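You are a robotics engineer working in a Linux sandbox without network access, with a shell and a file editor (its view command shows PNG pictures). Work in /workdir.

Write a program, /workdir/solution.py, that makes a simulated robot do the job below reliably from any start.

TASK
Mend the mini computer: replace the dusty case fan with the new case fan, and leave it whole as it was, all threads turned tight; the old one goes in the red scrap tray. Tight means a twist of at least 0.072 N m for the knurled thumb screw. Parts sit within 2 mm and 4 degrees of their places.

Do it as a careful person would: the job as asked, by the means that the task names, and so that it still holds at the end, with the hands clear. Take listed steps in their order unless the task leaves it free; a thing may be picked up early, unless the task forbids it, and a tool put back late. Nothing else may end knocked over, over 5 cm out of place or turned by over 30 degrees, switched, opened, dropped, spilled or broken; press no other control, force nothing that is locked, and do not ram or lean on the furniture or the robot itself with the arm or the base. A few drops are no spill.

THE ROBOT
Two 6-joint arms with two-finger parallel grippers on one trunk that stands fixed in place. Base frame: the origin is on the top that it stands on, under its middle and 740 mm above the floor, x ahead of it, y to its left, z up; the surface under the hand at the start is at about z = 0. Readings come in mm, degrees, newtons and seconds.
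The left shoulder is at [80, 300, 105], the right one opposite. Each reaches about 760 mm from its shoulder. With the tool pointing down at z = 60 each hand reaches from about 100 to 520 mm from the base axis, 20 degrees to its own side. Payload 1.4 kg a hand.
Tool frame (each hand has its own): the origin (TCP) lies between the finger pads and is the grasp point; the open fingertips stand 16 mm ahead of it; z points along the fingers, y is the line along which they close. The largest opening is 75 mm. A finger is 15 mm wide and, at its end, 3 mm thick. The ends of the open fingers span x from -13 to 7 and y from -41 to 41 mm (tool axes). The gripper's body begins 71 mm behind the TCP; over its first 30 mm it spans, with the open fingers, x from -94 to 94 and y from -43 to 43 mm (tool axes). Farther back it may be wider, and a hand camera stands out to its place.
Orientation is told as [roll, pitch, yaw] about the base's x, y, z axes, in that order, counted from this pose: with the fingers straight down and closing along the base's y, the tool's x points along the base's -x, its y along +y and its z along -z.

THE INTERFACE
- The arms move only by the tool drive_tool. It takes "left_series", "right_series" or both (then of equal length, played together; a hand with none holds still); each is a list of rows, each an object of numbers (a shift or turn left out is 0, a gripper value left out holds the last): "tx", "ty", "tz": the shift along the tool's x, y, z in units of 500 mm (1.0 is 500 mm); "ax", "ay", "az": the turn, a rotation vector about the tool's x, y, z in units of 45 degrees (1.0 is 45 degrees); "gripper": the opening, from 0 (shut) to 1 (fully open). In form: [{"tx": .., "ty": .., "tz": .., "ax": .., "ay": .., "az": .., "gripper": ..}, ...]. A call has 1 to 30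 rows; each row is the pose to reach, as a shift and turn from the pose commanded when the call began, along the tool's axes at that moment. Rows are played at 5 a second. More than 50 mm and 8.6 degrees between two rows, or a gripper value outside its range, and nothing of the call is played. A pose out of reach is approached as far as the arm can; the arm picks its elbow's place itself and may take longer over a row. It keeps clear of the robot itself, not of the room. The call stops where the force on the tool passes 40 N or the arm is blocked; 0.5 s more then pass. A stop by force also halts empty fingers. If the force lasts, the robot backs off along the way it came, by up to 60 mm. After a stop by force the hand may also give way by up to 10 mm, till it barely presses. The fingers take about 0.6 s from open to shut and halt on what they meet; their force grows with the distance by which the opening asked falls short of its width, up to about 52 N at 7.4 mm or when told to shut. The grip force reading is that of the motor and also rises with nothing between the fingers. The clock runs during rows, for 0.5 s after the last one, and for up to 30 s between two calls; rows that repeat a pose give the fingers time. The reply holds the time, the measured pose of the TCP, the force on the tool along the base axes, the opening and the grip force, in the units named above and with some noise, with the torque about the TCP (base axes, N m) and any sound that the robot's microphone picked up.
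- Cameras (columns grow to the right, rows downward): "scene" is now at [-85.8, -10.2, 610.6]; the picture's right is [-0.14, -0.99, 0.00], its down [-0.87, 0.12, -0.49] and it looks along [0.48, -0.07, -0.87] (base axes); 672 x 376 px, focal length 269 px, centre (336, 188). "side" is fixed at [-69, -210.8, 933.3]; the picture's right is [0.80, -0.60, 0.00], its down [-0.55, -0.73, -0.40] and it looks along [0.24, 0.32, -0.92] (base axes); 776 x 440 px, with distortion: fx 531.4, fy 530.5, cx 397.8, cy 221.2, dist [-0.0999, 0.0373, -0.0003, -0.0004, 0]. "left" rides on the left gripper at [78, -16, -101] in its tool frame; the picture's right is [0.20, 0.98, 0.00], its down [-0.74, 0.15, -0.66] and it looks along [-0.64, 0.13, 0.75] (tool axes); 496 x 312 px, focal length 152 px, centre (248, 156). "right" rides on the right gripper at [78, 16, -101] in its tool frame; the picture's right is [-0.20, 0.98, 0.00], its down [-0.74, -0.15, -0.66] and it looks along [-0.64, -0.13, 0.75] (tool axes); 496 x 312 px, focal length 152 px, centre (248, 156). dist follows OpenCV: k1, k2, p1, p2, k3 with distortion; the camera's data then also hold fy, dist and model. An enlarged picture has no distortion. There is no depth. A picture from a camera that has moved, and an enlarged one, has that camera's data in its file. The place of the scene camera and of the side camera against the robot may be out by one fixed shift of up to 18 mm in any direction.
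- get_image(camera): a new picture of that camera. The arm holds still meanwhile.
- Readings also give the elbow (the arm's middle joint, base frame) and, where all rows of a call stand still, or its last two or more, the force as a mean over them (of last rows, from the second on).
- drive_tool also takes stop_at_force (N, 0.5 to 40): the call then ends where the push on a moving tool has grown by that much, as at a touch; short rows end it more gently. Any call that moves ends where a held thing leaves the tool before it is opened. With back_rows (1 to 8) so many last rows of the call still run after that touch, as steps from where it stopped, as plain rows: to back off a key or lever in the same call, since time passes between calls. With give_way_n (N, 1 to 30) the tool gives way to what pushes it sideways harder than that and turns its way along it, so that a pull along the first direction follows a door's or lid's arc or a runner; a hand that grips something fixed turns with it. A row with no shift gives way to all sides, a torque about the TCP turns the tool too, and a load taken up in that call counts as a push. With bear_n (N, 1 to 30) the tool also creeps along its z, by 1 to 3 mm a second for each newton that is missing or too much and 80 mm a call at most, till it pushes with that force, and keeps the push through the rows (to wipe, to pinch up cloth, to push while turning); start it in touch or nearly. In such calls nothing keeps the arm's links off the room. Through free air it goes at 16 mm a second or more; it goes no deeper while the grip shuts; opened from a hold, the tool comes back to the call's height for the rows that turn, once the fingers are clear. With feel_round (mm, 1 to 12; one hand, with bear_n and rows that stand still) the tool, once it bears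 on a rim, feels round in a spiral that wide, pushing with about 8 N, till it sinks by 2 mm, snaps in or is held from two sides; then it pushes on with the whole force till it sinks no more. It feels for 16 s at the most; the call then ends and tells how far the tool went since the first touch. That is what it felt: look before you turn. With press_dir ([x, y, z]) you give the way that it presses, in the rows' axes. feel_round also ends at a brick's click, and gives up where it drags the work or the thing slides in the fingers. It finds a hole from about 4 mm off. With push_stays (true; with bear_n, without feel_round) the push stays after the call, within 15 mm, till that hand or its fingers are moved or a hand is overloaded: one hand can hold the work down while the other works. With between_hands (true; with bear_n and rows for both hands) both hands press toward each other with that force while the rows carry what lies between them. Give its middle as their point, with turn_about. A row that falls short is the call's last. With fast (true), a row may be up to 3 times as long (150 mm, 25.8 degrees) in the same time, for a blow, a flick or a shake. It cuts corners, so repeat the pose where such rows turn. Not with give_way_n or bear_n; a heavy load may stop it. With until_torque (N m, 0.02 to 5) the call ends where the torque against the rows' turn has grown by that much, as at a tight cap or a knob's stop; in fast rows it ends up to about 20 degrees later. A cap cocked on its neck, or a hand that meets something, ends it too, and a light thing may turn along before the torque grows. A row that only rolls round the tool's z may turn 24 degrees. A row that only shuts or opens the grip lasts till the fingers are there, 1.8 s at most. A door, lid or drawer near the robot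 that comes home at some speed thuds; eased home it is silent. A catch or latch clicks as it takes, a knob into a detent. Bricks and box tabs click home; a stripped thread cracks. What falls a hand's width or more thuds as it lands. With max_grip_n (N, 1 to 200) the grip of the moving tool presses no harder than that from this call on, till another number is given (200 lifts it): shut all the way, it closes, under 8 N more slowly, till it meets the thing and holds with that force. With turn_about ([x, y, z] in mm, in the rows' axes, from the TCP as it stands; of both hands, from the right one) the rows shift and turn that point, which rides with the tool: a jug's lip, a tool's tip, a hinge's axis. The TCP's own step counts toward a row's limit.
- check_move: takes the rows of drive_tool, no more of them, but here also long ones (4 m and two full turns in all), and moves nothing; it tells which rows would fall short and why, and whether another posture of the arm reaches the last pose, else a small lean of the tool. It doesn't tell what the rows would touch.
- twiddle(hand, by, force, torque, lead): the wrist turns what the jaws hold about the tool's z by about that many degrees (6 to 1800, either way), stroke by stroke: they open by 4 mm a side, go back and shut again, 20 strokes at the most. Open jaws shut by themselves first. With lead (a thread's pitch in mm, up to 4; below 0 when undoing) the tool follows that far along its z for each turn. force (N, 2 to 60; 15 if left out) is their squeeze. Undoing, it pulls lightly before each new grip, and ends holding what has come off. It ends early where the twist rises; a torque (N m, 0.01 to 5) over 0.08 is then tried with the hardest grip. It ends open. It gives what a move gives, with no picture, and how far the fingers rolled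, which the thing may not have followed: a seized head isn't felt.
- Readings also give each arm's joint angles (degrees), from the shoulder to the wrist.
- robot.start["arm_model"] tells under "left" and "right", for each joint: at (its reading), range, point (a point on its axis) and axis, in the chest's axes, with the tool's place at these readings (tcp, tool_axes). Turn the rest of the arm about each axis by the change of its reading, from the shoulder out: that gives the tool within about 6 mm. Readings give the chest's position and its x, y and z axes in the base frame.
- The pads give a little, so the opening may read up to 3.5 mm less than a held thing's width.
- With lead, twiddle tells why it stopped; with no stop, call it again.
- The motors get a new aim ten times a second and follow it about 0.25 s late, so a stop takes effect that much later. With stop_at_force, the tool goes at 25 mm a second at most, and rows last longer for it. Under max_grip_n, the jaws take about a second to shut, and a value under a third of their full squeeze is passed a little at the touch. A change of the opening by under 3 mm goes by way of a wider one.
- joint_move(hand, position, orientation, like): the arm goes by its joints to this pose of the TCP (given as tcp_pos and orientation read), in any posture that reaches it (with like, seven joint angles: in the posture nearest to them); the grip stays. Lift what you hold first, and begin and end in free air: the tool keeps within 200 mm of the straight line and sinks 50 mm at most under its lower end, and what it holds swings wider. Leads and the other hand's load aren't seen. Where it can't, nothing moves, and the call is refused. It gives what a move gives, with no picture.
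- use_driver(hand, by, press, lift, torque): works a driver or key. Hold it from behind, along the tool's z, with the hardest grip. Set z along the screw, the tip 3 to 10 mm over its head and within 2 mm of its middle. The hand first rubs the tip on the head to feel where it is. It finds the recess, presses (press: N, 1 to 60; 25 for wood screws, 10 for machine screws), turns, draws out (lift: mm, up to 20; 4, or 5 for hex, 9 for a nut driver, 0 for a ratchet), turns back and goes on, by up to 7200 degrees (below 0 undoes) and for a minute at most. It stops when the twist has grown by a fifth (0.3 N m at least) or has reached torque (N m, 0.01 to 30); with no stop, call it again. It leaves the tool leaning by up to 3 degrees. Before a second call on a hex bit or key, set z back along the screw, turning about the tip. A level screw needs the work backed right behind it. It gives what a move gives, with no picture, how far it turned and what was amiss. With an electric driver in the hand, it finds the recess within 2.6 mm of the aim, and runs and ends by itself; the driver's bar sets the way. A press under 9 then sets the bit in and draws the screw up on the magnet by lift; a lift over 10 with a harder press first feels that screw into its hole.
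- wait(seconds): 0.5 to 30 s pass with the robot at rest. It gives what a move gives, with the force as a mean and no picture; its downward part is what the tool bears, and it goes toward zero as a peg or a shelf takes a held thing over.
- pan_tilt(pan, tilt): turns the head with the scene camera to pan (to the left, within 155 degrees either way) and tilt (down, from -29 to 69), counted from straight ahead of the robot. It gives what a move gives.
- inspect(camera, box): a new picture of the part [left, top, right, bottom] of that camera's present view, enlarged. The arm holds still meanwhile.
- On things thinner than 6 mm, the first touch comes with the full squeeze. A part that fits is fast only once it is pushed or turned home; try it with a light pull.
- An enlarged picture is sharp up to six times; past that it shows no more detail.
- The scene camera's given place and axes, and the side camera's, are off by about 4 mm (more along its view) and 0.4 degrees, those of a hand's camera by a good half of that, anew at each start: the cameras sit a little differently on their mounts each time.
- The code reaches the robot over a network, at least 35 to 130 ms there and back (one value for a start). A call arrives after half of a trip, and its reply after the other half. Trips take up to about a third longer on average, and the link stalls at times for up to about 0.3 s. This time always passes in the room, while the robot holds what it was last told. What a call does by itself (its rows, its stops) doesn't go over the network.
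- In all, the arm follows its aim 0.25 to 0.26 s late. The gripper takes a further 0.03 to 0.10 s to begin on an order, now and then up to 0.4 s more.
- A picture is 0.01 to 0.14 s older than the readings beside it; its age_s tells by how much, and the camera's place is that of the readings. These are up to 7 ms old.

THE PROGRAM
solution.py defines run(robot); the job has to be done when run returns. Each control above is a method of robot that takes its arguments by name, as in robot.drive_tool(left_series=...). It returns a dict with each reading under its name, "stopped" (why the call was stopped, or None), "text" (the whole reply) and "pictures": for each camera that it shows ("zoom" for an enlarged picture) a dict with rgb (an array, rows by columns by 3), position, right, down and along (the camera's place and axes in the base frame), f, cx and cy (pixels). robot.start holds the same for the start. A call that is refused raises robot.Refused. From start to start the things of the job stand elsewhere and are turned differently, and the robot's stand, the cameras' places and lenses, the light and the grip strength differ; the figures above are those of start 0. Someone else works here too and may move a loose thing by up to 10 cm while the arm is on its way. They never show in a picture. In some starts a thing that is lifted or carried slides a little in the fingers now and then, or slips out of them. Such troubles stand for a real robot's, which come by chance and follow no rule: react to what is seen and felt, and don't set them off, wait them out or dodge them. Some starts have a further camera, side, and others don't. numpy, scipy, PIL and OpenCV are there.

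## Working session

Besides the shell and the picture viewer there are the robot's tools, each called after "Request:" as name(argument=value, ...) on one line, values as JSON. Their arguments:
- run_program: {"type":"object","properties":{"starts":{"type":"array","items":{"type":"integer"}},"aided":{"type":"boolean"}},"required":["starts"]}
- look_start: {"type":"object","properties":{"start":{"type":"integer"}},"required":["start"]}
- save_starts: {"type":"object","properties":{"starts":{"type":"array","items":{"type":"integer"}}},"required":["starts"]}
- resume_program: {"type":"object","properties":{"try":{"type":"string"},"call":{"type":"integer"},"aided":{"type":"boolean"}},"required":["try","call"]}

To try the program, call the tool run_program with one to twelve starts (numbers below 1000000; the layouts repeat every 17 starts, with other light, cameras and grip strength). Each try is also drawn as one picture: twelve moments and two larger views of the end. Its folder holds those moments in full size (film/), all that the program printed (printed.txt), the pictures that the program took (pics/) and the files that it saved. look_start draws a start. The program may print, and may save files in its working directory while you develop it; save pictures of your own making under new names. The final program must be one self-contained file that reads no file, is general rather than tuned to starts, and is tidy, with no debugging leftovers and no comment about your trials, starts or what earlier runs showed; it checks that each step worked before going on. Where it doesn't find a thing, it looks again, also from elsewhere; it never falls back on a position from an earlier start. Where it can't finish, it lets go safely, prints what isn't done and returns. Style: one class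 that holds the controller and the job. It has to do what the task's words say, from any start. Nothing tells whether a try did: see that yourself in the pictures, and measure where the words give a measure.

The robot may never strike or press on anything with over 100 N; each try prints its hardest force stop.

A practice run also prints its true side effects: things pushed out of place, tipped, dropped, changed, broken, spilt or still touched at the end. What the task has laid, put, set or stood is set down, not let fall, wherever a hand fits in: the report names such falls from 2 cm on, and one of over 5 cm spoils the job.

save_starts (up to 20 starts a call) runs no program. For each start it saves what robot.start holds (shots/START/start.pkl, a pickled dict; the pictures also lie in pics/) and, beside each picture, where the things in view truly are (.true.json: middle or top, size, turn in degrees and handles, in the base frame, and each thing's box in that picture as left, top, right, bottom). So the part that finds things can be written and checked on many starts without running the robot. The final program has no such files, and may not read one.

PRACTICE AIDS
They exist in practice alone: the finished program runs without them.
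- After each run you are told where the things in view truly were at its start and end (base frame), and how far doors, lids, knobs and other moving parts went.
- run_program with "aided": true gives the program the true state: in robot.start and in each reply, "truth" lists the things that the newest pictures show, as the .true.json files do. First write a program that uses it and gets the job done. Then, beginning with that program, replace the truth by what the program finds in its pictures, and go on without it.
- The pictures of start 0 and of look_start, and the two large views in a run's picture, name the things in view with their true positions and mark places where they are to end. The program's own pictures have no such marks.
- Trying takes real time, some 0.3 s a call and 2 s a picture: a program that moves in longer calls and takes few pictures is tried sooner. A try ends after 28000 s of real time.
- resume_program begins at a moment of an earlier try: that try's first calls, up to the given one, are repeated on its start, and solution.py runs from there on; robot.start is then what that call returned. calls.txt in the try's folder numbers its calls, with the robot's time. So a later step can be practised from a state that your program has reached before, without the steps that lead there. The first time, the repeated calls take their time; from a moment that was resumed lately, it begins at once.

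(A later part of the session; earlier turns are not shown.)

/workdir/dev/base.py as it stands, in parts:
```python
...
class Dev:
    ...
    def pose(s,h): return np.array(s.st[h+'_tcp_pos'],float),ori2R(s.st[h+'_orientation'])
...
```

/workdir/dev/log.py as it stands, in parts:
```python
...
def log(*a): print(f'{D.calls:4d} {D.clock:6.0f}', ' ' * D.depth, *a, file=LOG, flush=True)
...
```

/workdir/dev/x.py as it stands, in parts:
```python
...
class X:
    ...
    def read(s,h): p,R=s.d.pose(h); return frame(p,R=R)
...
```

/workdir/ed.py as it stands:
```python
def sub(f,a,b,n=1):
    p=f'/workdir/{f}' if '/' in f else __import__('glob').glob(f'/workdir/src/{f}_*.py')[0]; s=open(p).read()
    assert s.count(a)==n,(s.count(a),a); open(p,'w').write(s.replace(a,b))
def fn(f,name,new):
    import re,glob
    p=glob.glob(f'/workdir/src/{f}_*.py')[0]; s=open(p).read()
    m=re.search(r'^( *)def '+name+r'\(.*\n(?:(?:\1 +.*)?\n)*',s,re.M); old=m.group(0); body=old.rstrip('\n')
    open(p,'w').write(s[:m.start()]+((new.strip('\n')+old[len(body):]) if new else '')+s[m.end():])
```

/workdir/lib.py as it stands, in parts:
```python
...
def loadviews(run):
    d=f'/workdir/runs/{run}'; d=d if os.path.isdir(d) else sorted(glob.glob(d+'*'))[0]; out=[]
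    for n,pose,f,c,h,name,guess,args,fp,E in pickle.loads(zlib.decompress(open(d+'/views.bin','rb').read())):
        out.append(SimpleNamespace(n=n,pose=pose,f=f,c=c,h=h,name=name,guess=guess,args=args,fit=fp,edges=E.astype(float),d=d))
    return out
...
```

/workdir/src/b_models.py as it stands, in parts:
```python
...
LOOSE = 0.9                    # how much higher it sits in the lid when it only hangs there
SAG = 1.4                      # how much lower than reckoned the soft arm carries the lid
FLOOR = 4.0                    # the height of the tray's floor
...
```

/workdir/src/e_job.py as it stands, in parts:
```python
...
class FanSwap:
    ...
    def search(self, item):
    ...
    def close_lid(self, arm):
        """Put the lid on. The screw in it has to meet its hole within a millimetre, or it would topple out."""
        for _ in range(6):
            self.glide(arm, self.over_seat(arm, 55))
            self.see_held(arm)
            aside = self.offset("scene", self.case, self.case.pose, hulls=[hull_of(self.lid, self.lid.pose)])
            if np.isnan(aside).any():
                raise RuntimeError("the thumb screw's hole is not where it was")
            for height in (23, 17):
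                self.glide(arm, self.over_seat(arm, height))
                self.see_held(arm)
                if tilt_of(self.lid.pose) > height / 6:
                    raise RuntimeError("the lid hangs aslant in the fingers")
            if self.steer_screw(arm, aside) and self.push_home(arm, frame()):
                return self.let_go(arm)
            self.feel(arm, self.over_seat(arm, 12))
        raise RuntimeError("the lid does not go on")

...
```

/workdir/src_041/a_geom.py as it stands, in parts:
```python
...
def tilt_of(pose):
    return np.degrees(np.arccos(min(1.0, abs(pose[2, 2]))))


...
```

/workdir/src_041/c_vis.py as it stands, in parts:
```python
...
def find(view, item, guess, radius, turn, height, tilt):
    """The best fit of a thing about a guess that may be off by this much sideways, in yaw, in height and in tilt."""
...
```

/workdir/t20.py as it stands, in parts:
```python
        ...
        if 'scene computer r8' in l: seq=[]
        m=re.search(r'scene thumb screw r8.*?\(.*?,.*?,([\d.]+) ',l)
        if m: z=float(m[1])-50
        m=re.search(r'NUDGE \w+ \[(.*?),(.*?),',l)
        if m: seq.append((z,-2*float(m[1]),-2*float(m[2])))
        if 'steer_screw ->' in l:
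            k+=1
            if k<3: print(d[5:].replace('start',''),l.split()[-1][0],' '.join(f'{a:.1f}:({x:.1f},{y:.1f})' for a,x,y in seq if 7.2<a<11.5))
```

```bash
cd /workdir && for d in runs/03[46]_* runs/041_*; do [ -f $d/log.txt ] && echo -n "$(basename $d | sed 's/start//'): " && grep -A8 -m1 "scene computer r8" $d/log.txt | grep " lid r" | grep -oE " t[0-9.]+\)" | tr -d '\n)' ; echo -n " | "; done
```

```text
034_12:  | 034_19:  t0.6 t0.7 | 034_21:  t0.3 t0.4 | 034_23:  t0.8 t0.6 | 034_24:  t0.4 t0.3 | 034_25:  t2.1 t1.5 | 034_26:  t1.4 t1.1 | 034_28:  t1.1 t0.6 | 034_29:  t0.9 t0.7 | 034_30:  t0.7 t0.7 | 034_31:  t0.8 t0.6 | 034_32:  t0.8 t0.5 | 036_34:  | 036_35:  | 036_36:  t2.4 t1.2 | 036_37:  t3.1 t2.0 | 036_38:  t0.1 t0.1 | 036_39:  t0.8 t0.7 | 036_40:  t0.6 t0.9 | 036_41:  | 036_42:  t3.9 t3.0 | 036_43:  t1.3 t0.6 | 036_48:  t0.9 t0.3 | 036_49:  | 041_100:  t0.9 t1.0 | 041_101:  t1.3 t1.0 | 041_107:  t0.5 t0.5 | 041_111:  t0.7 t0.6 | 041_112:  t0.9 t1.0 | 041_116:  t0.6 t0.7 | 041_117:  t0.8 t0.8 | 041_118:  t0.9 t0.8 | 041_119:  t0.8 t1.1 | 041_54:  t1.2 t0.8 | 041_56:  t0.9 t0.8 | 041_59:  t1.6 t0.9 | 
```

Request:
run_program(starts=[59,118,116,117,31,24,21,100,28,43], aided=true)

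```text
start 59: the program ran to its end; ended at 534 s after 279 calls; force stops 0; side effects: pc lid is still touched; picture: runs/042_start59/film.png
truly, at the start (base frame, mm): new case fan middle [111.0, 14.0, 5.0], turned 134.0 degrees; mini computer lid middle [265.0, 80.0, 63.0], turned -90.0 degrees; knurled thumb screw middle [206.0, 21.0, 63.0], turned -90.0 degrees; scrap top [240.0, -120.0, 4.0], turned -90.0 degrees; green cross screwdriver middle [381.0, 435.0, 70.0], turned -90.0 degrees; silver cross screw middle [200.0, 373.0, 18.0], turned -90.0 degrees; netbook blower middle [288.0, 430.0, 4.0], turned -90.0 degrees; silver cross screw middle [200.0, 401.0, 18.0], turned -90.0 degrees; screwdriver foot middle [380.0, 435.0, 20.0], turned -90.0 degrees; screw rail middle [200.0, 415.0, 9.0], turned -90.0 degrees; silver cross screw middle [200.0, 429.0, 18.0], turned -90.0 degrees; silver cross screw middle [200.0, 457.0, 18.0], turned -90.0 degrees; mini computer middle [265.0, 80.0, 29.0], turned -90.0 degrees; flat netbook battery middle [290.0, 542.0, 17.0], turned 0.0 degrees; red scrap tray middle [240.0, -120.0, 15.0], turned -90.0 degrees; battery rest middle [290.0, 535.0, 6.0], turned 0.0 degrees
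truly, at the end (base frame, mm): new case fan middle [111.0, 14.0, 5.0], turned 134.0 degrees; mini computer lid middle [266.0, 81.0, 87.0], turned -90.0 degrees; knurled thumb screw middle [206.0, 22.0, 81.0], turned 83.0 degrees; scrap top [240.0, -120.0, 4.0], turned -90.0 degrees; mini computer middle [265.0, 80.0, 29.0], turned -90.0 degrees; leaflet middle [481.0, 34.0, 133.0], turned -88.0 degrees; red scrap tray middle [240.0, -120.0, 15.0], turned -90.0 degrees; silver cross screw middle [200.0, 457.0, 18.0], turned -90.0 degrees; silver cross screw middle [200.0, 429.0, 18.0], turned -90.0 degrees; flat netbook battery middle [290.0, 542.0, 17.0], turned 0.0 degrees; battery rest middle [290.0, 535.0, 6.0], turned 0.0 degrees; screw rail middle [200.0, 415.0, 9.0], turned -90.0 degrees; silver cross screw middle [200.0, 401.0, 18.0], turned -90.0 degrees; silver cross screw middle [200.0, 373.0, 18.0], turned -90.0 degrees; blue netbook middle [285.0, 750.0, 13.0], turned -90.0 degrees; netbook blower middle [288.0, 430.0, 4.0], turned -90.0 degrees
the lid hangs aslant in the fingers
dev: gave up

start 118: the program ran to its end; ended at 636 s after 405 calls; force stops 0; side effects: pc lid is still touched; picture: runs/042_start118/film.png
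truly, at the start (base frame, mm): new case fan middle [271.0, 202.0, 5.0], turned -161.0 degrees; mini computer lid middle [265.0, 30.0, 63.0], turned -90.0 degrees; knurled thumb screw middle [206.0, -29.0, 63.0], turned -90.0 degrees; scrap top [240.0, -170.0, 4.0], turned -90.0 degrees; green cross screwdriver middle [381.0, 385.0, 70.0], turned -90.0 degrees; screwdriver foot middle [380.0, 385.0, 20.0], turned -90.0 degrees; netbook blower middle [288.0, 380.0, 4.0], turned -90.0 degrees; red scrap tray middle [240.0, -170.0, 15.0], turned -90.0 degrees; screw rail middle [200.0, 365.0, 9.0], turned -90.0 degrees; flat netbook battery middle [290.0, 492.0, 17.0], turned 0.0 degrees; battery rest middle [290.0, 485.0, 6.0], turned 0.0 degrees; leaflet middle [486.0, -15.0, 133.0], turned -93.0 degrees; mini computer middle [265.0, 30.0, 29.0], turned -90.0 degrees; black pack lid middle [345.0, -660.0, 14.0], turned -90.0 degrees; nickel contact plate middle [167.0, -590.0, 15.0], turned -90.0 degrees; green guard board middle [222.0, -650.0, 15.0], turned -90.0 degrees
truly, at the end (base frame, mm): new case fan middle [271.0, 202.0, 5.0], turned -161.0 degrees; mini computer lid middle [266.0, 32.0, 85.0], turned -91.0 degrees; knurled thumb screw middle [206.0, -27.0, 78.0], turned 87.0 degrees; scrap top [240.0, -170.0, 4.0], turned -90.0 degrees; mini computer middle [265.0, 30.0, 29.0], turned -90.0 degrees; leaflet middle [486.0, -15.0, 133.0], turned -93.0 degrees; red scrap tray middle [240.0, -170.0, 15.0], turned -90.0 degrees; blue netbook middle [285.0, 700.0, 13.0], turned -90.0 degrees; flat netbook battery middle [290.0, 492.0, 17.0], turned 0.0 degrees; battery rest middle [290.0, 485.0, 6.0], turned 0.0 degrees; screw rail middle [200.0, 365.0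, 9.0], turned -90.0 degrees; netbook blower middle [288.0, 380.0, 4.0], turned -90.0 degrees; green cross screwdriver middle [381.0, 385.0, 70.0], turned -90.0 degrees; screwdriver foot middle [380.0, 385.0, 20.0], turned -90.0 degrees
the lid hangs aslant in the fingers
dev: gave up

start 116: the program ran to its end; ended at 668 s after 474 calls; force stops 0; side effects: pc lid is still touched; picture: runs/042_start116/film.png
truly, at the start (base frame, mm): new case fan middle [143.0, 201.0, 5.0], turned 112.0 degrees; mini computer lid middle [215.0, -20.0, 63.0], turned -90.0 degrees; knurled thumb screw middle [156.0, -79.0, 63.0], turned -90.0 degrees; scrap top [190.0, -220.0, 4.0], turned -90.0 degrees; green cross screwdriver middle [331.0, 335.0, 70.0], turned -90.0 degrees; screwdriver foot middle [330.0, 335.0, 20.0], turned -90.0 degrees; red scrap tray middle [190.0, -220.0, 15.0], turned -90.0 degrees; netbook blower middle [238.0, 330.0, 4.0], turned -90.0 degrees; flat netbook battery middle [240.0, 442.0, 17.0], turned 0.0 degrees; leaflet middle [410.0, -73.0, 133.0], turned -89.0 degrees; screw rail middle [150.0, 315.0, 9.0], turned -90.0 degrees; mini computer middle [215.0, -20.0, 29.0], turned -90.0 degrees; leaflet middle [489.0, 650.0, 133.0], turned -90.0 degrees; blue netbook middle [235.0, 650.0, 13.0], turned -90.0 degrees; nickel contact plate middle [117.0, -640.0, 15.0], turned -90.0 degrees; black pack lid middle [295.0, -710.0, 14.0], turned -90.0 degrees
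truly, at the end (base frame, mm): new case fan middle [143.0, 201.0, 5.0], turned 112.0 degrees; mini computer lid middle [214.0, -20.0, 86.0], turned -91.0 degrees; knurled thumb screw middle [153.0, -79.0, 80.0], turned 92.0 degrees; scrap top [190.0, -220.0, 4.0], turned -90.0 degrees; mini computer middle [215.0, -20.0, 29.0], turned -90.0 degrees; leaflet middle [410.0, -73.0, 133.0], turned -89.0 degrees; red scrap tray middle [190.0, -220.0, 15.0], turned -90.0 degrees; blue netbook middle [235.0, 650.0, 13.0], turned -90.0 degrees; flat netbook battery middle [240.0, 442.0, 17.0], turned 0.0 degrees; screw rail middle [150.0, 315.0, 9.0], turned -90.0 degrees; netbook blower middle [238.0, 330.0, 4.0], turned -90.0 degrees; green cross screwdriver middle [331.0, 335.0, 70.0], turned -90.0 degrees; screwdriver foot middle [330.0, 335.0, 20.0], turned -90.0 degrees; leaflet middle [489.0, 650.0, 133.0], turned -90.0 degrees
the lid does not go on
the lid hangs aslant in the fingers
dev: gave up

start 117: the program ran to its end; ended at 730 s after 560 calls; force stops 0; side effects: pc lid is still touched; picture: runs/042_start117/film.png
truly, at the start (base frame, mm): new case fan middle [166.0, 122.0, 5.0], turned -142.0 degrees; mini computer lid middle [215.0, -20.0, 63.0], turned -90.0 degrees; knurled thumb screw middle [156.0, -79.0, 63.0], turned -90.0 degrees; scrap top [165.0, -176.0, 4.0], turned 91.0 degrees; green cross screwdriver middle [331.0, 335.0, 70.0], turned -90.0 degrees; screwdriver foot middle [330.0, 335.0, 20.0], turned -90.0 degrees; netbook blower middle [238.0, 330.0, 4.0], turned -90.0 degrees; red scrap tray middle [165.0, -176.0, 15.0], turned 91.0 degrees; flat netbook battery middle [240.0, 442.0, 17.0], turned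 0.0 degrees; leaflet middle [427.0, -64.0, 133.0], turned -88.0 degrees; screw rail middle [150.0, 315.0, 9.0], turned -90.0 degrees; mini computer middle [215.0, -20.0, 29.0], turned -90.0 degrees; leaflet middle [489.0, 650.0, 133.0], turned -90.0 degrees; blue netbook middle [235.0, 650.0, 13.0], turned -90.0 degrees; nickel contact plate middle [117.0, -640.0, 15.0], turned -90.0 degrees; black pack lid middle [295.0, -710.0, 14.0], turned -90.0 degrees
truly, at the end (base frame, mm): new case fan middle [166.0, 122.0, 5.0], turned -142.0 degrees; mini computer lid middle [216.0, -20.0, 66.0], turned -90.0 degrees; knurled thumb screw middle [156.0, -79.0, 67.0], turned 90.0 degrees; scrap top [165.0, -176.0, 4.0], turned 91.0 degrees; mini computer middle [215.0, -20.0, 29.0], turned -90.0 degrees; red scrap tray middle [165.0, -176.0, 15.0], turned 91.0 degrees; leaflet middle [427.0, -64.0, 133.0], turned -88.0 degrees; blue netbook middle [235.0, 650.0, 13.0], turned -90.0 degrees; flat netbook battery middle [240.0, 442.0, 17.0], turned 0.0 degrees; screw rail middle [150.0, 315.0, 9.0], turned -90.0 degrees; netbook blower middle [238.0, 330.0, 4.0], turned -90.0 degrees; green cross screwdriver middle [331.0, 335.0, 70.0], turned -90.0 degrees; screwdriver foot middle [330.0, 335.0, 20.0], turned -90.0 degrees; leaflet middle [489.0, 650.0, 133.0], turned -90.0 degrees
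the lid does not go on
dev: gave up

start 31: the program ran to its end; ended at 700 s after 546 calls; force stops 0; side effects: pc lid is still touched; picture: runs/042_start31/film.png
truly, at the start (base frame, mm): new case fan middle [143.0, 201.0, 5.0], turned 112.0 degrees; mini computer lid middle [215.0, -20.0, 63.0], turned -90.0 degrees; knurled thumb screw middle [156.0, -79.0, 63.0], turned -90.0 degrees; scrap top [190.0, -220.0, 4.0], turned -90.0 degrees; green cross screwdriver middle [331.0, 335.0, 70.0], turned -90.0 degrees; screwdriver foot middle [330.0, 335.0, 20.0], turned -90.0 degrees; red scrap tray middle [190.0, -220.0, 15.0], turned -90.0 degrees; netbook blower middle [238.0, 330.0, 4.0], turned -90.0 degrees; flat netbook battery middle [240.0, 442.0, 17.0], turned 0.0 degrees; leaflet middle [410.0, -73.0, 133.0], turned -89.0 degrees; screw rail middle [150.0, 315.0, 9.0], turned -90.0 degrees; mini computer middle [215.0, -20.0, 29.0], turned -90.0 degrees; leaflet middle [489.0, 650.0, 133.0], turned -90.0 degrees; blue netbook middle [235.0, 650.0, 13.0], turned -90.0 degrees; nickel contact plate middle [117.0, -640.0, 15.0], turned -90.0 degrees; black pack lid middle [295.0, -710.0, 14.0], turned -90.0 degrees
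truly, at the end (base frame, mm): new case fan middle [143.0, 201.0, 5.0], turned 112.0 degrees; mini computer lid middle [216.0, -21.0, 70.0], turned -90.0 degrees; knurled thumb screw middle [156.0, -80.0, 67.0], turned 98.0 degrees; scrap top [190.0, -220.0, 4.0], turned -90.0 degrees; mini computer middle [215.0, -21.0, 29.0], turned -89.0 degrees; leaflet middle [410.0, -73.0, 133.0], turned -89.0 degrees; red scrap tray middle [190.0, -220.0, 15.0], turned -90.0 degrees; blue netbook middle [235.0, 650.0, 13.0], turned -90.0 degrees; flat netbook battery middle [240.0, 442.0, 17.0], turned 0.0 degrees; screw rail middle [150.0, 315.0, 9.0], turned -90.0 degrees; netbook blower middle [238.0, 330.0, 4.0], turned -90.0 degrees; green cross screwdriver middle [331.0, 335.0, 70.0], turned -90.0 degrees; screwdriver foot middle [330.0, 335.0, 20.0], turned -90.0 degrees; leaflet middle [489.0, 650.0, 133.0], turned -90.0 degrees
the lid does not go on
dev: gave up

start 24: the program ran to its end; ended at 663 s after 493 calls; force stops 0; side effects: pc lid is still touched; picture: runs/042_start24/film.png
truly, at the start (base frame, mm): new case fan middle [24.0, 137.0, 5.0], turned 52.0 degrees; mini computer lid middle [265.0, 130.0, 63.0], turned -90.0 degrees; knurled thumb screw middle [206.0, 71.0, 63.0], turned -90.0 degrees; scrap top [240.0, -70.0, 4.0], turned -90.0 degrees; green cross screwdriver middle [381.0, 485.0, 70.0], turned -90.0 degrees; leaflet middle [471.0, -30.0, 133.0], turned -85.0 degrees; screwdriver foot middle [380.0, 485.0, 20.0], turned -90.0 degrees; mini computer middle [265.0, 130.0, 29.0], turned -90.0 degrees; netbook blower middle [288.0, 480.0, 4.0], turned -90.0 degrees; red scrap tray middle [240.0, -70.0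, 15.0], turned -90.0 degrees; screw rail middle [200.0, 465.0, 9.0], turned -90.0 degrees; flat netbook battery middle [290.0, 592.0, 17.0], turned 0.0 degrees; battery rest middle [290.0, 585.0, 6.0], turned 0.0 degrees; black pack lid middle [345.0, -560.0, 14.0], turned -90.0 degrees; nickel contact plate middle [167.0, -490.0, 15.0], turned -90.0 degrees; green guard board middle [222.0, -550.0, 15.0], turned -90.0 degrees
truly, at the end (base frame, mm): new case fan middle [24.0, 137.0, 5.0], turned 52.0 degrees; mini computer lid middle [265.0, 129.0, 66.0], turned -89.0 degrees; knurled thumb screw middle [207.0, 70.0, 67.0], turned 86.0 degrees; scrap top [240.0, -70.0, 4.0], turned -90.0 degrees; mini computer middle [265.0, 129.0, 29.0], turned -89.0 degrees; red scrap tray middle [240.0, -70.0, 15.0], turned -90.0 degrees; nickel contact plate middle [167.0, -570.0, 15.0], turned -90.0 degrees; nickel contact plate middle [167.0, -530.0, 15.0], turned -90.0 degrees; leaflet middle [471.0, -30.0, 133.0], turned -85.0 degrees; slotted parts block middle [182.0, -550.0, 7.0], turned -90.0 degrees; nickel contact plate middle [167.0, -490.0, 15.0], turned -90.0 degrees; green guard board middle [222.0, -550.0, 15.0], turned -90.0 degrees; screw rail middle [200.0, 465.0, 9.0], turned -90.0 degrees; netbook blower middle [288.0, 480.0, 4.0], turned -90.0 degrees; black pack lid middle [345.0, -560.0, 14.0], turned -90.0 degrees; green cross screwdriver middle [381.0, 485.0, 70.0], turned -90.0 degrees
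the lid does not go on
dev: gave up

start 21: the program ran to its end; ended at 728 s after 550 calls; force stops 0; side effects: pc lid is still touched; picture: runs/042_start21/film.png
truly, at the start (base frame, mm): new case fan middle [72.0, 106.0, 5.0], turned -40.0 degrees; mini computer lid middle [265.0, 30.0, 63.0], turned -90.0 degrees; knurled thumb screw middle [206.0, -29.0, 63.0], turned -90.0 degrees; scrap top [240.0, -170.0, 4.0], turned -90.0 degrees; green cross screwdriver middle [381.0, 385.0, 70.0], turned -90.0 degrees; screwdriver foot middle [380.0, 385.0, 20.0], turned -90.0 degrees; netbook blower middle [288.0, 380.0, 4.0], turned -90.0 degrees; red scrap tray middle [240.0, -170.0, 15.0], turned -90.0 degrees; screw rail middle [200.0, 365.0, 9.0], turned -90.0 degrees; flat netbook battery middle [290.0, 492.0, 17.0], turned 0.0 degrees; battery rest middle [290.0, 485.0, 6.0], turned 0.0 degrees; leaflet middle [465.0, -29.0, 133.0], turned -91.0 degrees; mini computer middle [265.0, 30.0, 29.0], turned -90.0 degrees; nickel contact plate middle [167.0, -590.0, 15.0], turned -90.0 degrees; nickel contact plate middle [167.0, -630.0, 15.0], turned -90.0 degrees; green guard board middle [222.0, -650.0, 15.0], turned -90.0 degrees
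truly, at the end (base frame, mm): new case fan middle [72.0, 106.0, 5.0], turned -40.0 degrees; mini computer lid middle [265.0, 30.0, 66.0], turned -89.0 degrees; knurled thumb screw middle [206.0, -29.0, 67.0], turned 93.0 degrees; scrap top [240.0, -170.0, 4.0], turned -90.0 degrees; mini computer middle [265.0, 30.0, 29.0], turned -90.0 degrees; leaflet middle [465.0, -29.0, 133.0], turned -91.0 degrees; nickel contact plate middle [167.0, -630.0, 15.0], turned -90.0 degrees; nickel contact plate middle [167.0, -670.0, 15.0], turned -90.0 degrees; nickel contact plate middle [167.0, -590.0, 15.0], turned -90.0 degrees; red scrap tray middle [240.0, -170.0, 15.0], turned -90.0 degrees; slotted parts block middle [182.0, -650.0, 7.0], turned -90.0 degrees; green guard board middle [222.0, -650.0, 15.0], turned -90.0 degrees; black pack lid middle [345.0, -660.0, 14.0], turned -90.0 degrees; screw rail middle [200.0, 365.0, 9.0], turned -90.0 degrees; netbook blower middle [288.0, 380.0, 4.0], turned -90.0 degrees; green cross screwdriver middle [381.0, 385.0, 70.0], turned -90.0 degrees
the lid does not go on
dev: gave up

start 100: the program ran to its end; ended at 746 s after 561 calls; force stops 0; side effects: pc lid is still touched; picture: runs/042_start100/film.png
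truly, at the start (base frame, mm): new case fan middle [166.0, 122.0, 5.0], turned -142.0 degrees; mini computer lid middle [215.0, -20.0, 63.0], turned -90.0 degrees; knurled thumb screw middle [156.0, -79.0, 63.0], turned -90.0 degrees; scrap top [165.0, -176.0, 4.0], turned 91.0 degrees; green cross screwdriver middle [331.0, 335.0, 70.0], turned -90.0 degrees; screwdriver foot middle [330.0, 335.0, 20.0], turned -90.0 degrees; netbook blower middle [238.0, 330.0, 4.0], turned -90.0 degrees; red scrap tray middle [165.0, -176.0, 15.0], turned 91.0 degrees; flat netbook battery middle [240.0, 442.0, 17.0], turned 0.0 degrees; leaflet middle [427.0, -64.0, 133.0], turned -88.0 degrees; screw rail middle [150.0, 315.0, 9.0], turned -90.0 degrees; mini computer middle [215.0, -20.0, 29.0], turned -90.0 degrees; leaflet middle [489.0, 650.0, 133.0], turned -90.0 degrees; blue netbook middle [235.0, 650.0, 13.0], turned -90.0 degrees; nickel contact plate middle [117.0, -640.0, 15.0], turned -90.0 degrees; black pack lid middle [295.0, -710.0, 14.0], turned -90.0 degrees
truly, at the end (base frame, mm): new case fan middle [166.0, 122.0, 5.0], turned -142.0 degrees; mini computer lid middle [214.0, -19.0, 66.0], turned -90.0 degrees; knurled thumb screw middle [156.0, -79.0, 67.0], turned 90.0 degrees; scrap top [165.0, -176.0, 4.0], turned 91.0 degrees; mini computer middle [215.0, -20.0, 29.0], turned -90.0 degrees; red scrap tray middle [165.0, -176.0, 15.0], turned 91.0 degrees; leaflet middle [427.0, -64.0, 133.0], turned -88.0 degrees; blue netbook middle [235.0, 650.0, 13.0], turned -90.0 degrees; flat netbook battery middle [240.0, 442.0, 17.0], turned 0.0 degrees; screw rail middle [150.0, 315.0, 9.0], turned -90.0 degrees; netbook blower middle [238.0, 330.0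, 4.0], turned -90.0 degrees; green cross screwdriver middle [331.0, 335.0, 70.0], turned -90.0 degrees; screwdriver foot middle [330.0, 335.0, 20.0], turned -90.0 degrees
the lid does not go on
dev: gave up

start 28: the program ran to its end; ended at 707 s after 553 calls; force stops 0; side effects: pc lid is still touched; picture: runs/042_start28/film.png
truly, at the start (base frame, mm): new case fan middle [137.0, 56.0, 5.0], turned 31.0 degrees; mini computer lid middle [265.0, 30.0, 63.0], turned -90.0 degrees; knurled thumb screw middle [206.0, -29.0, 63.0], turned -90.0 degrees; scrap top [240.0, -170.0, 4.0], turned -90.0 degrees; green cross screwdriver middle [381.0, 385.0, 70.0], turned -90.0 degrees; screwdriver foot middle [380.0, 385.0, 20.0], turned -90.0 degrees; netbook blower middle [288.0, 380.0, 4.0], turned -90.0 degrees; red scrap tray middle [240.0, -170.0, 15.0], turned -90.0 degrees; leaflet middle [487.0, 67.0, 133.0], turned -90.0 degrees; screw rail middle [200.0, 365.0, 9.0], turned -90.0 degrees; flat netbook battery middle [290.0, 492.0, 17.0], turned 0.0 degrees; battery rest middle [290.0, 485.0, 6.0], turned 0.0 degrees; mini computer middle [265.0, 30.0, 29.0], turned -90.0 degrees; black pack lid middle [345.0, -660.0, 14.0], turned -90.0 degrees; nickel contact plate middle [167.0, -590.0, 15.0], turned -90.0 degrees; green guard board middle [222.0, -650.0, 15.0], turned -90.0 degrees
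truly, at the end (base frame, mm): new case fan middle [137.0, 56.0, 5.0], turned 31.0 degrees; mini computer lid middle [264.0, 30.0, 65.0], turned -90.0 degrees; knurled thumb screw middle [206.0, -29.0, 67.0], turned 90.0 degrees; scrap top [240.0, -170.0, 4.0], turned -90.0 degrees; mini computer middle [265.0, 30.0, 29.0], turned -90.0 degrees; leaflet middle [487.0, 67.0, 133.0], turned -90.0 degrees; red scrap tray middle [240.0, -170.0, 15.0], turned -90.0 degrees; blue netbook middle [285.0, 700.0, 13.0], turned -90.0 degrees; flat netbook battery middle [290.0, 492.0, 17.0], turned 0.0 degrees; battery rest middle [290.0, 485.0, 6.0], turned 0.0 degrees; screw rail middle [200.0, 365.0, 9.0], turned -90.0 degrees; netbook blower middle [288.0, 380.0, 4.0], turned -90.0 degrees; green cross screwdriver middle [381.0, 385.0, 70.0], turned -90.0 degrees; screwdriver foot middle [380.0, 385.0, 20.0], turned -90.0 degrees
the lid does not go on
dev: gave up

start 43: the program ran to its end; ended at 557 s after 342 calls; force stops 0; side effects: pc lid is still touched; picture: runs/042_start43/film.png
truly, at the start (base frame, mm): new case fan middle [204.0, 158.0, 5.0], turned -32.0 degrees; mini computer lid middle [265.0, 30.0, 63.0], turned -90.0 degrees; knurled thumb screw middle [206.0, -29.0, 63.0], turned -90.0 degrees; scrap top [240.0, -170.0, 4.0], turned -90.0 degrees; green cross screwdriver middle [381.0, 385.0, 70.0], turned -90.0 degrees; screwdriver foot middle [380.0, 385.0, 20.0], turned -90.0 degrees; netbook blower middle [288.0, 380.0, 4.0], turned -90.0 degrees; red scrap tray middle [240.0, -170.0, 15.0], turned -90.0 degrees; screw rail middle [200.0, 365.0, 9.0], turned -90.0 degrees; flat netbook battery middle [290.0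, 492.0, 17.0], turned 0.0 degrees; battery rest middle [290.0, 485.0, 6.0], turned 0.0 degrees; leaflet middle [466.0, -4.0, 133.0], turned -86.0 degrees; mini computer middle [265.0, 30.0, 29.0], turned -90.0 degrees; black pack lid middle [345.0, -660.0, 14.0], turned -90.0 degrees; nickel contact plate middle [167.0, -590.0, 15.0], turned -90.0 degrees; green guard board middle [222.0, -650.0, 15.0], turned -90.0 degrees
truly, at the end (base frame, mm): new case fan middle [204.0, 158.0, 5.0], turned -32.0 degrees; mini computer lid middle [268.0, 33.0, 84.0], turned -91.0 degrees; knurled thumb screw middle [207.0, -25.0, 76.0], turned 84.0 degrees; scrap top [240.0, -170.0, 4.0], turned -90.0 degrees; mini computer middle [269.0, 34.0, 29.0], turned -90.0 degrees; leaflet middle [466.0, -4.0, 133.0], turned -86.0 degrees; red scrap tray middle [240.0, -170.0, 15.0], turned -90.0 degrees; blue netbook middle [285.0, 700.0, 13.0], turned -90.0 degrees; flat netbook battery middle [290.0, 492.0, 17.0], turned 0.0 degrees; battery rest middle [290.0, 485.0, 6.0], turned 0.0 degrees; screw rail middle [200.0, 365.0, 9.0], turned -90.0 degrees; netbook blower middle [288.0, 380.0, 4.0], turned -90.0 degrees; green cross screwdriver middle [381.0, 385.0, 70.0], turned -90.0 degrees; screwdriver foot middle [380.0, 385.0, 20.0], turned -90.0 degrees
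the lid hangs aslant in the fingers
dev: gave up
```

```bash
cd /workdir && cat > t24.py <<'E'
from lib import *
import re
stat={}
for d in sorted(glob.glob(f'runs/{sys.argv[1]}*')):
    L=open(d+'/log.txt').read().split('\n'); R=loadviews(d[5:]+'/'); start=0; aim='(0, 0)'; print(d[5:])
    for i,l in enumerate(L):
        if re.search(r'scene computer r8',l): start=int(l.split()[0]); seq=[]
        if 'AIM' in l: aim=l[l.find('('):]
        m=re.search(r'scene thumb screw r8.*?\(.*?,.*?,([\d.]+) ',l)
        if m: z=float(m[1])-50
        m=re.search(r'NUDGE \w+ \[(.*?),(.*?),',l)
        if m: seq.append((z,-2*float(m[1]),-2*float(m[2])))
        if 'steer_screw ->' in l:
            n=int(l.split()[0])
            H=[r for r in R if start<r.n<=n and r.name=='thumb screw' and r.pose[2,3]<400]; h=H[-1]
            p=(h.fit-h.guess)[:2,3]-(H[0].fit-H[0].guess)[:2,3]; ray=h.guess[:3,3]+(0,0,24)-h.pose[:3,3]; s=ray[:2]/-ray[2]
            rise=p@s/(s@s); side=(s[0]*p[1]-s[1]*p[0])/norm(s)
            t=re.search(r'lid\[.*?, .*?, (\d+)\]y-?\d+(t\d+)?.*screw\[.*?, .*?, (-?\d+)\]y-?\d+(t\d+)?',L[i+1]); c=re.search(r'compu(\[.*?\])',L[i+1])
            print('  ',f'{aim:10s}',n,f"{l.split()[-1][0]} n{len(seq)} z{H[-2].guess[2,3]-51.4:.1f}>{h.guess[2,3]-51.4:.1f} r{rise:.1f} s{side:.1f} "+(f"[{int(t[1])-63}{t[2] or ''},{int(t[3])-63}{t[4] or ''}]" if t else '?'),' '.join(f'{a:.1f}:({x:.1f},{y:.1f})' for a,x,y in seq if 6.5<a<9.7)[-75:])
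            stat.setdefault(aim,[]).append(int(t[3])-63<6)
        if 'RAISED' in l and 'go on' not in l: print('  ',l)
for k,v in stat.items(): print(k,sum(v),len(v))
E
python t24.py 042
```

```text
042_start100
   (0, 0)     227 F n8 z7.3>5.8 r1.7 s4.7 [6,8t15] 9.3:(0.5,0.5) 7.3:(-0.0,-0.9)
   (0.7, 0)   271 T n11 z4.6>4.1 r-0.1 s0.0 [4,4] 8.2:(0.2,-0.5) 7.6:(0.2,-0.4)
   (0, 0)     334 T n17 z4.5>4.1 r-0.1 s0.9 [3,4] .7) 8.6:(0.4,-0.7) 8.4:(0.4,-0.6) 8.6:(0.1,0.7) 8.6:(0.1,0.8) 8.6:(0.0,0.8)
   (-0.7, 0)  373 F n9 z7.9>6.6 r0.6 s4.1 [7t1,8t12] 8.9:(-0.5,-0.2) 7.9:(-0.4,-0.1)
   (0, 0.7)   420 T n12 z4.6>4.1 r-0.0 s0.7 [4t1,4] 9.6:(0.8,0.7) 8.9:(0.3,0.2) 8.7:(0.3,0.1) 7.4:(-0.6,-0.1)
   (0, 0)     471 T n13 z4.7>4.1 r0.0 s-0.4 [3t1,4] :(-0.3,-1.2) 8.3:(-0.2,-0.8) 8.3:(-0.2,-0.8) 7.6:(-0.1,-0.7) 7.0:(0.5,-0.1)
   (0, -0.7)  516 F n11 z5.4>4.1 r2.0 s0.9 [4,7] 9.3:(0.3,0.7) 9.1:(0.0,0.4) 7.8:(-0.3,0.2)
   (0, 0)     561 T n11 z4.5>4.1 r0.7 s0.1 [3t1,4] 8.2:(0.2,0.4)
042_start116
   (0, 0)     250 T n11 z4.6>4.4 r-0.8 s0.3 [4,4] 8.0:(0.1,-0.4) 7.0:(0.0,-0.4)
   (0.7, 0)   298 T n12 z4.7>4.4 r-0.5 s-0.1 [2t1,4] 9.3:(0.1,0.0) 9.1:(0.1,0.4) 6.7:(-0.1,-0.2)
   (0, 0)     352 T n14 z4.8>4.4 r-0.2 s0.9 [3t1,4] 5) 9.4:(0.6,-0.4) 9.3:(0.5,-0.2) 9.3:(0.4,-0.2) 8.3:(0.6,0.5) 8.1:(0.5,0.6)
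   (-0.7, 0)  388 F n8 z9.0>7.2 r-2.2 s0.4 [6,6] 9.3:(0.7,0.0) 9.0:(0.2,-0.5)
   (0, 0.7)   432 T n11 z5.4>4.4 r1.5 s0.3 [3t1,4] 8.9:(-0.2,-0.1) 7.9:(0.1,-0.2) 6.7:(0.0,-0.4)
   (0, 0)     468 F n8 z7.5>5.9 r-2.5 s0.2 [7t2,4] .4:(-0.6,1.4) 9.4:(-0.5,0.3) 8.8:(-0.6,-0.1) 8.2:(-0.7,-0.2) 7.5:(-0.1,0.1)
    474    668   RAISED close_lid RuntimeError('the lid hangs aslant in the fingers')
042_start117
   (0, 0)     241 T n10 z6.0>4.2 r0.0 s0.5 [3t1,4] 8.5:(0.4,0.4) 7.8:(0.3,0.5)
   (0.7, 0)   292 F n13 z6.1>5.0 r3.6 s1.0 [4,8] 9.4:(0.3,-0.6) 8.2:(0.6,-0.5) 7.3:(0.9,-0.6) 6.9:(1.1,-0.7)
   (0, 0)     343 T n13 z4.5>4.2 r-0.3 s0.2 [2t1,4] 9.6:(0.5,-0.0) 8.3:(0.3,-0.5) 7.6:(0.2,-0.4) 6.6:(0.2,-0.2)
   (-0.7, 0)  376 F n7 z9.2>6.4 r1.6 s3.9 [6,8t10] 9.5:(-0.2,0.3) 9.2:(-0.0,0.7)
   (0, 0.7)   420 F n11 z7.6>5.8 r-1.5 s-1.4 [5,7t8] 9.6:(0.3,1.2) 8.9:(-0.1,0.8) 7.6:(-0.4,-0.3)
   (0, 0)     462 F n10 z8.1>6.8 r-5.1 s1.5 [7t1,8t15] 9.0:(-0.3,0.4) 8.1:(-0.4,-0.0)
   (0, -0.7)  515 F n14 z6.4>4.7 r-2.4 s0.5 [4t1,4] 9.3:(0.8,0.6) 9.2:(0.8,0.6) 8.8:(0.2,0.2) 7.9:(0.5,0.4)
   (0, 0)     560 T n11 z6.3>4.2 r-0.3 s0.6 [3,4] 9.6:(-0.2,0.3) 8.4:(-0.7,-0.2) 8.2:(-0.4,-0.0) 7.6:(0.2,0.4)
042_start118
   (0, 0)     231 T n9 z4.7>4.1 r-1.0 s1.4 [3,4] 9.4:(0.3,0.3) 8.0:(-0.1,0.2)
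   (0.7, 0)   273 T n10 z4.2>4.1 r-0.7 s0.3 [2,4] 9.3:(-0.2,0.4) 8.9:(0.2,0.9) 7.3:(-0.2,0.2)
   (0, 0)     321 T n12 z4.5>4.1 r-0.9 s0.6 [3,4] 8.7:(0.6,0.5) 8.1:(0.5,0.1)
   (-0.7, 0)  363 T n10 z4.4>4.1 r-0.4 s1.4 [3,4] 9.5:(0.5,0.5) 7.7:(0.5,0.2)
   (0, 0.7)   399 T n8 z4.4>4.1 r0.0 s1.4 [6t3,4] 8.6:(-0.6,0.1) 8.0:(-0.2,-0.1)
    405    636   RAISED close_lid RuntimeError('the lid hangs aslant in the fingers')
042_start21
   (0, 0)     236 T n10 z5.3>4.4 r0.4 s0.6 [3,4] 8.0:(-0.2,-0.3) 6.8:(0.2,-0.1)
   (0.7, 0)   281 T n11 z4.8>4.4 r0.3 s0.1 [3t1,4] 9.2:(-0.2,0.7) 7.8:(-0.2,0.4) 7.0:(0.2,-0.1) 6.7:(0.4,-0.3)
   (0, 0)     338 F n15 z4.6>4.4 r-0.3 s1.0 [3,4] 9.5:(-0.3,0.8) 9.5:(-0.2,0.7) 9.5:(-0.2,0.6) 8.7:(0.6,-0.2) 7.7:(0.4,-0.1)
   (-0.7, 0)  374 F n8 z8.1>5.8 r2.3 s1.1 [4,5] 8.1:(0.7,0.3)
   (0, 0.7)   422 F n12 z9.4>7.8 r2.4 s0.0 [7,7] 9.5:(0.6,-0.5) 9.4:(0.2,-0.2)
   (0, 0)     469 T n12 z4.7>4.4 r-0.1 s-0.0 [2,4] 9.5:(0.2,-0.3) 8.5:(0.5,-0.5)
   (0, -0.7)  508 T n9 z7.3>4.4 r-0.8 s0.5 [4,4] 8.9:(0.6,0.3) 7.6:(0.2,0.4) 7.3:(0.5,0.4)
   (0, 0)     550 T n10 z5.6>4.4 r0.5 s0.5 [3,4] 9.6:(-0.2,0.0) 7.4:(0.0,0.1) 7.3:(0.1,0.2)
042_start24
   (0, 0)     235 F n8 z7.6>6.5 r2.6 s1.2 [7,8t4] 9.3:(0.4,0.1) 7.6:(0.4,0.2)
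   (0.7, 0)   276 T n10 z5.1>3.8 r-0.2 s0.2 [4,4] 7.9:(0.1,0.2) 7.8:(0.2,-0.1)
   (0, 0)     309 F n7 z7.9>6.8 r-0.8 s4.3 [7,8t10] 9.0:(-0.3,0.2) 7.9:(-0.1,0.1)
   (-0.7, 0)  341 F n7 z8.6>7.6 r-0.5 s2.1 [7,8t4] 8.6:(-0.1,0.1)
   (0, 0.7)   376 F n8 z8.4>7.1 r0.3 s1.0 [7,8t1] 9.4:(-0.4,-0.4) 8.4:(0.3,-0.7)
   (0, 0)     408 F n7 z8.9>7.1 r1.0 s0.9 [7,8t3] 8.9:(0.4,0.4)
   (0, -0.7)  443 F n8 z7.2>6.2 r0.9 s0.9 [7t1,8t2] 8.6:(-0.4,-0.3) 7.2:(0.4,-0.4)
   (0, 0)     493 T n13 z4.3>3.8 r-0.1 s0.1 [3t1,4]  9.4:(-0.8,0.4) 9.0:(-0.4,0.3) 8.5:(0.8,-0.3) 8.3:(0.6,-0.3) 6.6:(0.7,-0.2)
042_start28
   (0, 0)     230 F n8 z9.2>8.4 r2.5 s0.5 [6,8t7] 9.2:(0.2,-0.1)
   (0.7, 0)   274 T n11 z4.4>4.2 r-0.0 s0.4 [3,4] 9.2:(-0.3,-0.0) 9.0:(-0.2,0.1) 6.9:(-0.4,0.1)
   (0, 0)     307 F n7 z8.0>6.4 r1.4 s1.3 [6,8t2] 8.1:(-0.8,0.4) 8.0:(-0.7,0.4)
   (-0.7, 0)  358 T n13 z4.8>4.2 r0.2 s0.2 [3,4] 7.5:(0.8,0.6) 7.1:(0.6,0.3)
   (0, 0.7)   400 T n10 z5.0>4.2 r-0.7 s-0.2 [3,4] 7.7:(0.1,-0.1) 7.7:(0.1,0.1)
   (0, 0)     448 T n12 z4.2>4.2 r-1.4 s0.1 [2,4] 9.4:(1.2,0.0) 8.4:(0.5,-0.7) 8.0:(0.8,-0.6) 6.9:(0.4,-0.2)
   (0, -0.7)  502 T n14 z4.5>4.2 r-1.3 s0.1 [3,4] :(-0.9,-0.1) 9.2:(-0.8,-0.2) 9.2:(-0.8,-0.3) 9.2:(-0.8,-0.3) 7.9:(-0.3,0.2)
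   (0, 0)     553 T n13 z4.4>4.2 r0.0 s0.8 [2t1,4] 8.9:(0.0,-0.2) 7.2:(-0.2,-0.6) 7.0:(-0.0,-0.5) 6.6:(0.3,0.1)
042_start31
   (0, 0)     251 T n13 z4.7>4.4 r-0.5 s1.0 [3t1,4] 9.3:(-0.4,-0.1) 8.3:(-0.4,0.0) 7.4:(-0.1,0.3)
   (0.7, 0)   305 T n14 z4.9>4.4 r-0.3 s-0.1 [3,4] 9.2:(-0.2,-0.7) 8.7:(-0.2,-0.8) 8.4:(0.0,-0.4) 7.6:(0.5,0.1)
   (0, 0)     350 T n11 z6.0>4.4 r-0.2 s0.4 [4t1,4] 8.7:(0.4,0.5) 7.4:(0.0,0.2)
   (-0.7, 0)  398 T n12 z5.5>4.4 r-0.6 s0.8 [3t1,4] 9.1:(0.6,0.1) 7.0:(0.6,0.0)
   (0, 0.7)   431 F n7 z9.4>7.0 r5.1 s0.2 [6,8t10] 9.4:(0.1,0.6)
   (0, 0)     472 T n10 z4.7>4.4 r-1.0 s0.1 [3t1,4] 8.3:(-0.4,-0.3) 7.4:(-0.1,0.4)
   (0, -0.7)  511 F n9 z6.7>5.4 r-3.0 s0.2 [6t2,4] 9.5:(0.4,0.4) 9.5:(0.4,0.3) 8.2:(0.1,0.3) 6.7:(0.3,1.0)
   (0, 0)     546 F n8 z8.2>5.6 r-2.6 s0.1 [7t2,4] 9.6:(-0.2,0.3) 8.6:(0.5,0.3) 8.2:(0.2,-0.2)
042_start43
   (0, 0)     240 T n13 z5.4>3.6 r0.0 s1.4 [4t1,4]  9.0:(-0.2,-0.9) 8.6:(-0.5,-0.0) 8.8:(-0.5,0.2) 8.1:(0.1,1.2) 7.8:(0.1,1.2)
   (0.7, 0)   282 T n10 z3.9>3.6 r-0.5 s1.1 [2t1,4] 8.8:(0.5,0.7) 7.5:(0.2,0.8) 7.3:(0.2,0.7)
   (0, 0)     336 F n14 z6.4>4.4 r-1.9 s0.9 [7t2,4] :(-0.7,-0.6) 8.5:(0.2,-0.4) 8.1:(-0.7,-1.0) 7.8:(-0.1,-0.7) 7.1:(-0.1,-0.5)
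    342    557   RAISED close_lid RuntimeError('the lid hangs aslant in the fingers')
042_start59
   (0, 0)     234 F n9 z10.9>9.1 r0.6 s2.8 [7,8t5] 
   (0.7, 0)   272 T n9 z6.6>4.8 r-0.8 s-0.1 [4t1,4] 7.8:(0.5,0.0) 6.6:(0.1,-0.2)
    279    534   RAISED close_lid RuntimeError('the lid hangs aslant in the fingers')
(0, 0) 24 32
(0.7, 0) 9 10
(-0.7, 0) 4 8
(0, 0.7) 4 8
(0, -0.7) 4 6
```

```bash
cd /workdir && python - <<'E'
from ed import *
sub('b','SAG = 1.4 ','SAG = 0.7 ')
sub('e','if tilt_of(self.lid.pose) > height / 6:','if tilt_of(self.lid.pose) > 1.5 + height / 7:')
E
n=$(grep -m1 "no free place" runs/041_start112/log.txt | awk '{print $1}'); V=1 W=250 ./L 041_start112/ $((n-22)) $((n+4)) | grep -v learn | cut -c1-250 | awk '!seen[substr($0,12,60)]++'; echo; W=230 ./L 041_start111/ | grep -B12 -A6 "RAISED" | grep -vE "learn|check" | cut -c1-230 | head -30
```

```text
 0 0 STEP 0 find the things
 0 0 WAKE left 
 1 2 . l 9 [398.1,296.1,183.4] F [1.8,-0.3,-1.2] Tz -0.06 o 75.1 
 1 2 glide miss [-0.8 -0. -2. -0. -7.8 -0.]
 2 4 . l 2 [397.9,296.1,183.8] F [3.5,0.1,0.6] Tz -0.01 o 75.1 
 3 7 . l 15 [279.8,219.6,184.7] F [4.7,-1.7,2.5] Tz 0.06 o 75.1 

 560 833 plan -> [left,(0.0,0.0,19.5 y-90.0 t0.0),(231.7,35.9,20.3 y89.0 t0.1)]
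 560 833 PICK left new fan (0.0,0.0,19.5 y-90.0 t0.0) 
 565 854 fit 565 left new fan r12 share 0.90 hits 162/272 (121.3,-53.0,3.6 y-89.6 t1.4) d [-3. 2.4 6.6 -0.9 -0.1 0.4] 0.6s
 566 857 glide miss [-2.2 0.7 -1.9 0.4 0.1 -0.]
 567 857 fit 567 left new fan r6 share 0.17 hits 30/272 (127.5,-50.9,-0.7 y-90.2 t1.7) d [6.3 2.1 -4.3 -0.2 0.3 -0.5] 0.3s
 568 857 fit 568 left new fan r18 share 0.20 hits 34/272 (124.8,-31.6,-11.2 y-92.8 t4.6) d [3.6 21.3 -14.8 5. -3.3 -3.1] 0.6s
 568 857 RAISED pick RuntimeError('the new fan is not where it was')
 568 857 TRUTH new[150,-2,5]y-79; lid[300,-351,11]y-89; screw[242,-411,13]y93; compu[265,30,29]y-90; tray[240,-170,15]y-90
 570 862 glide miss [-0.4 -0.3 -1.6 0. 0. 0.1]
 570 862 BUILD_IN new fan 
 570 862 SURVEY 
 574 876 fit 574 scene lid r9 share 0.97 hits 438/648 (283.0,-359.1,-1.5 y-0.0 t0.1) d [-0. 0.1 0.1 0. 0. 0.] 0.5s
 575 876 fit 575 scene computer r9 share 0.95 hits 400/420 (253.4,23.5,0.2 y-1.0 t0.1) d [0. 0. 0. -0. 0.1 0.] 0.3s
```

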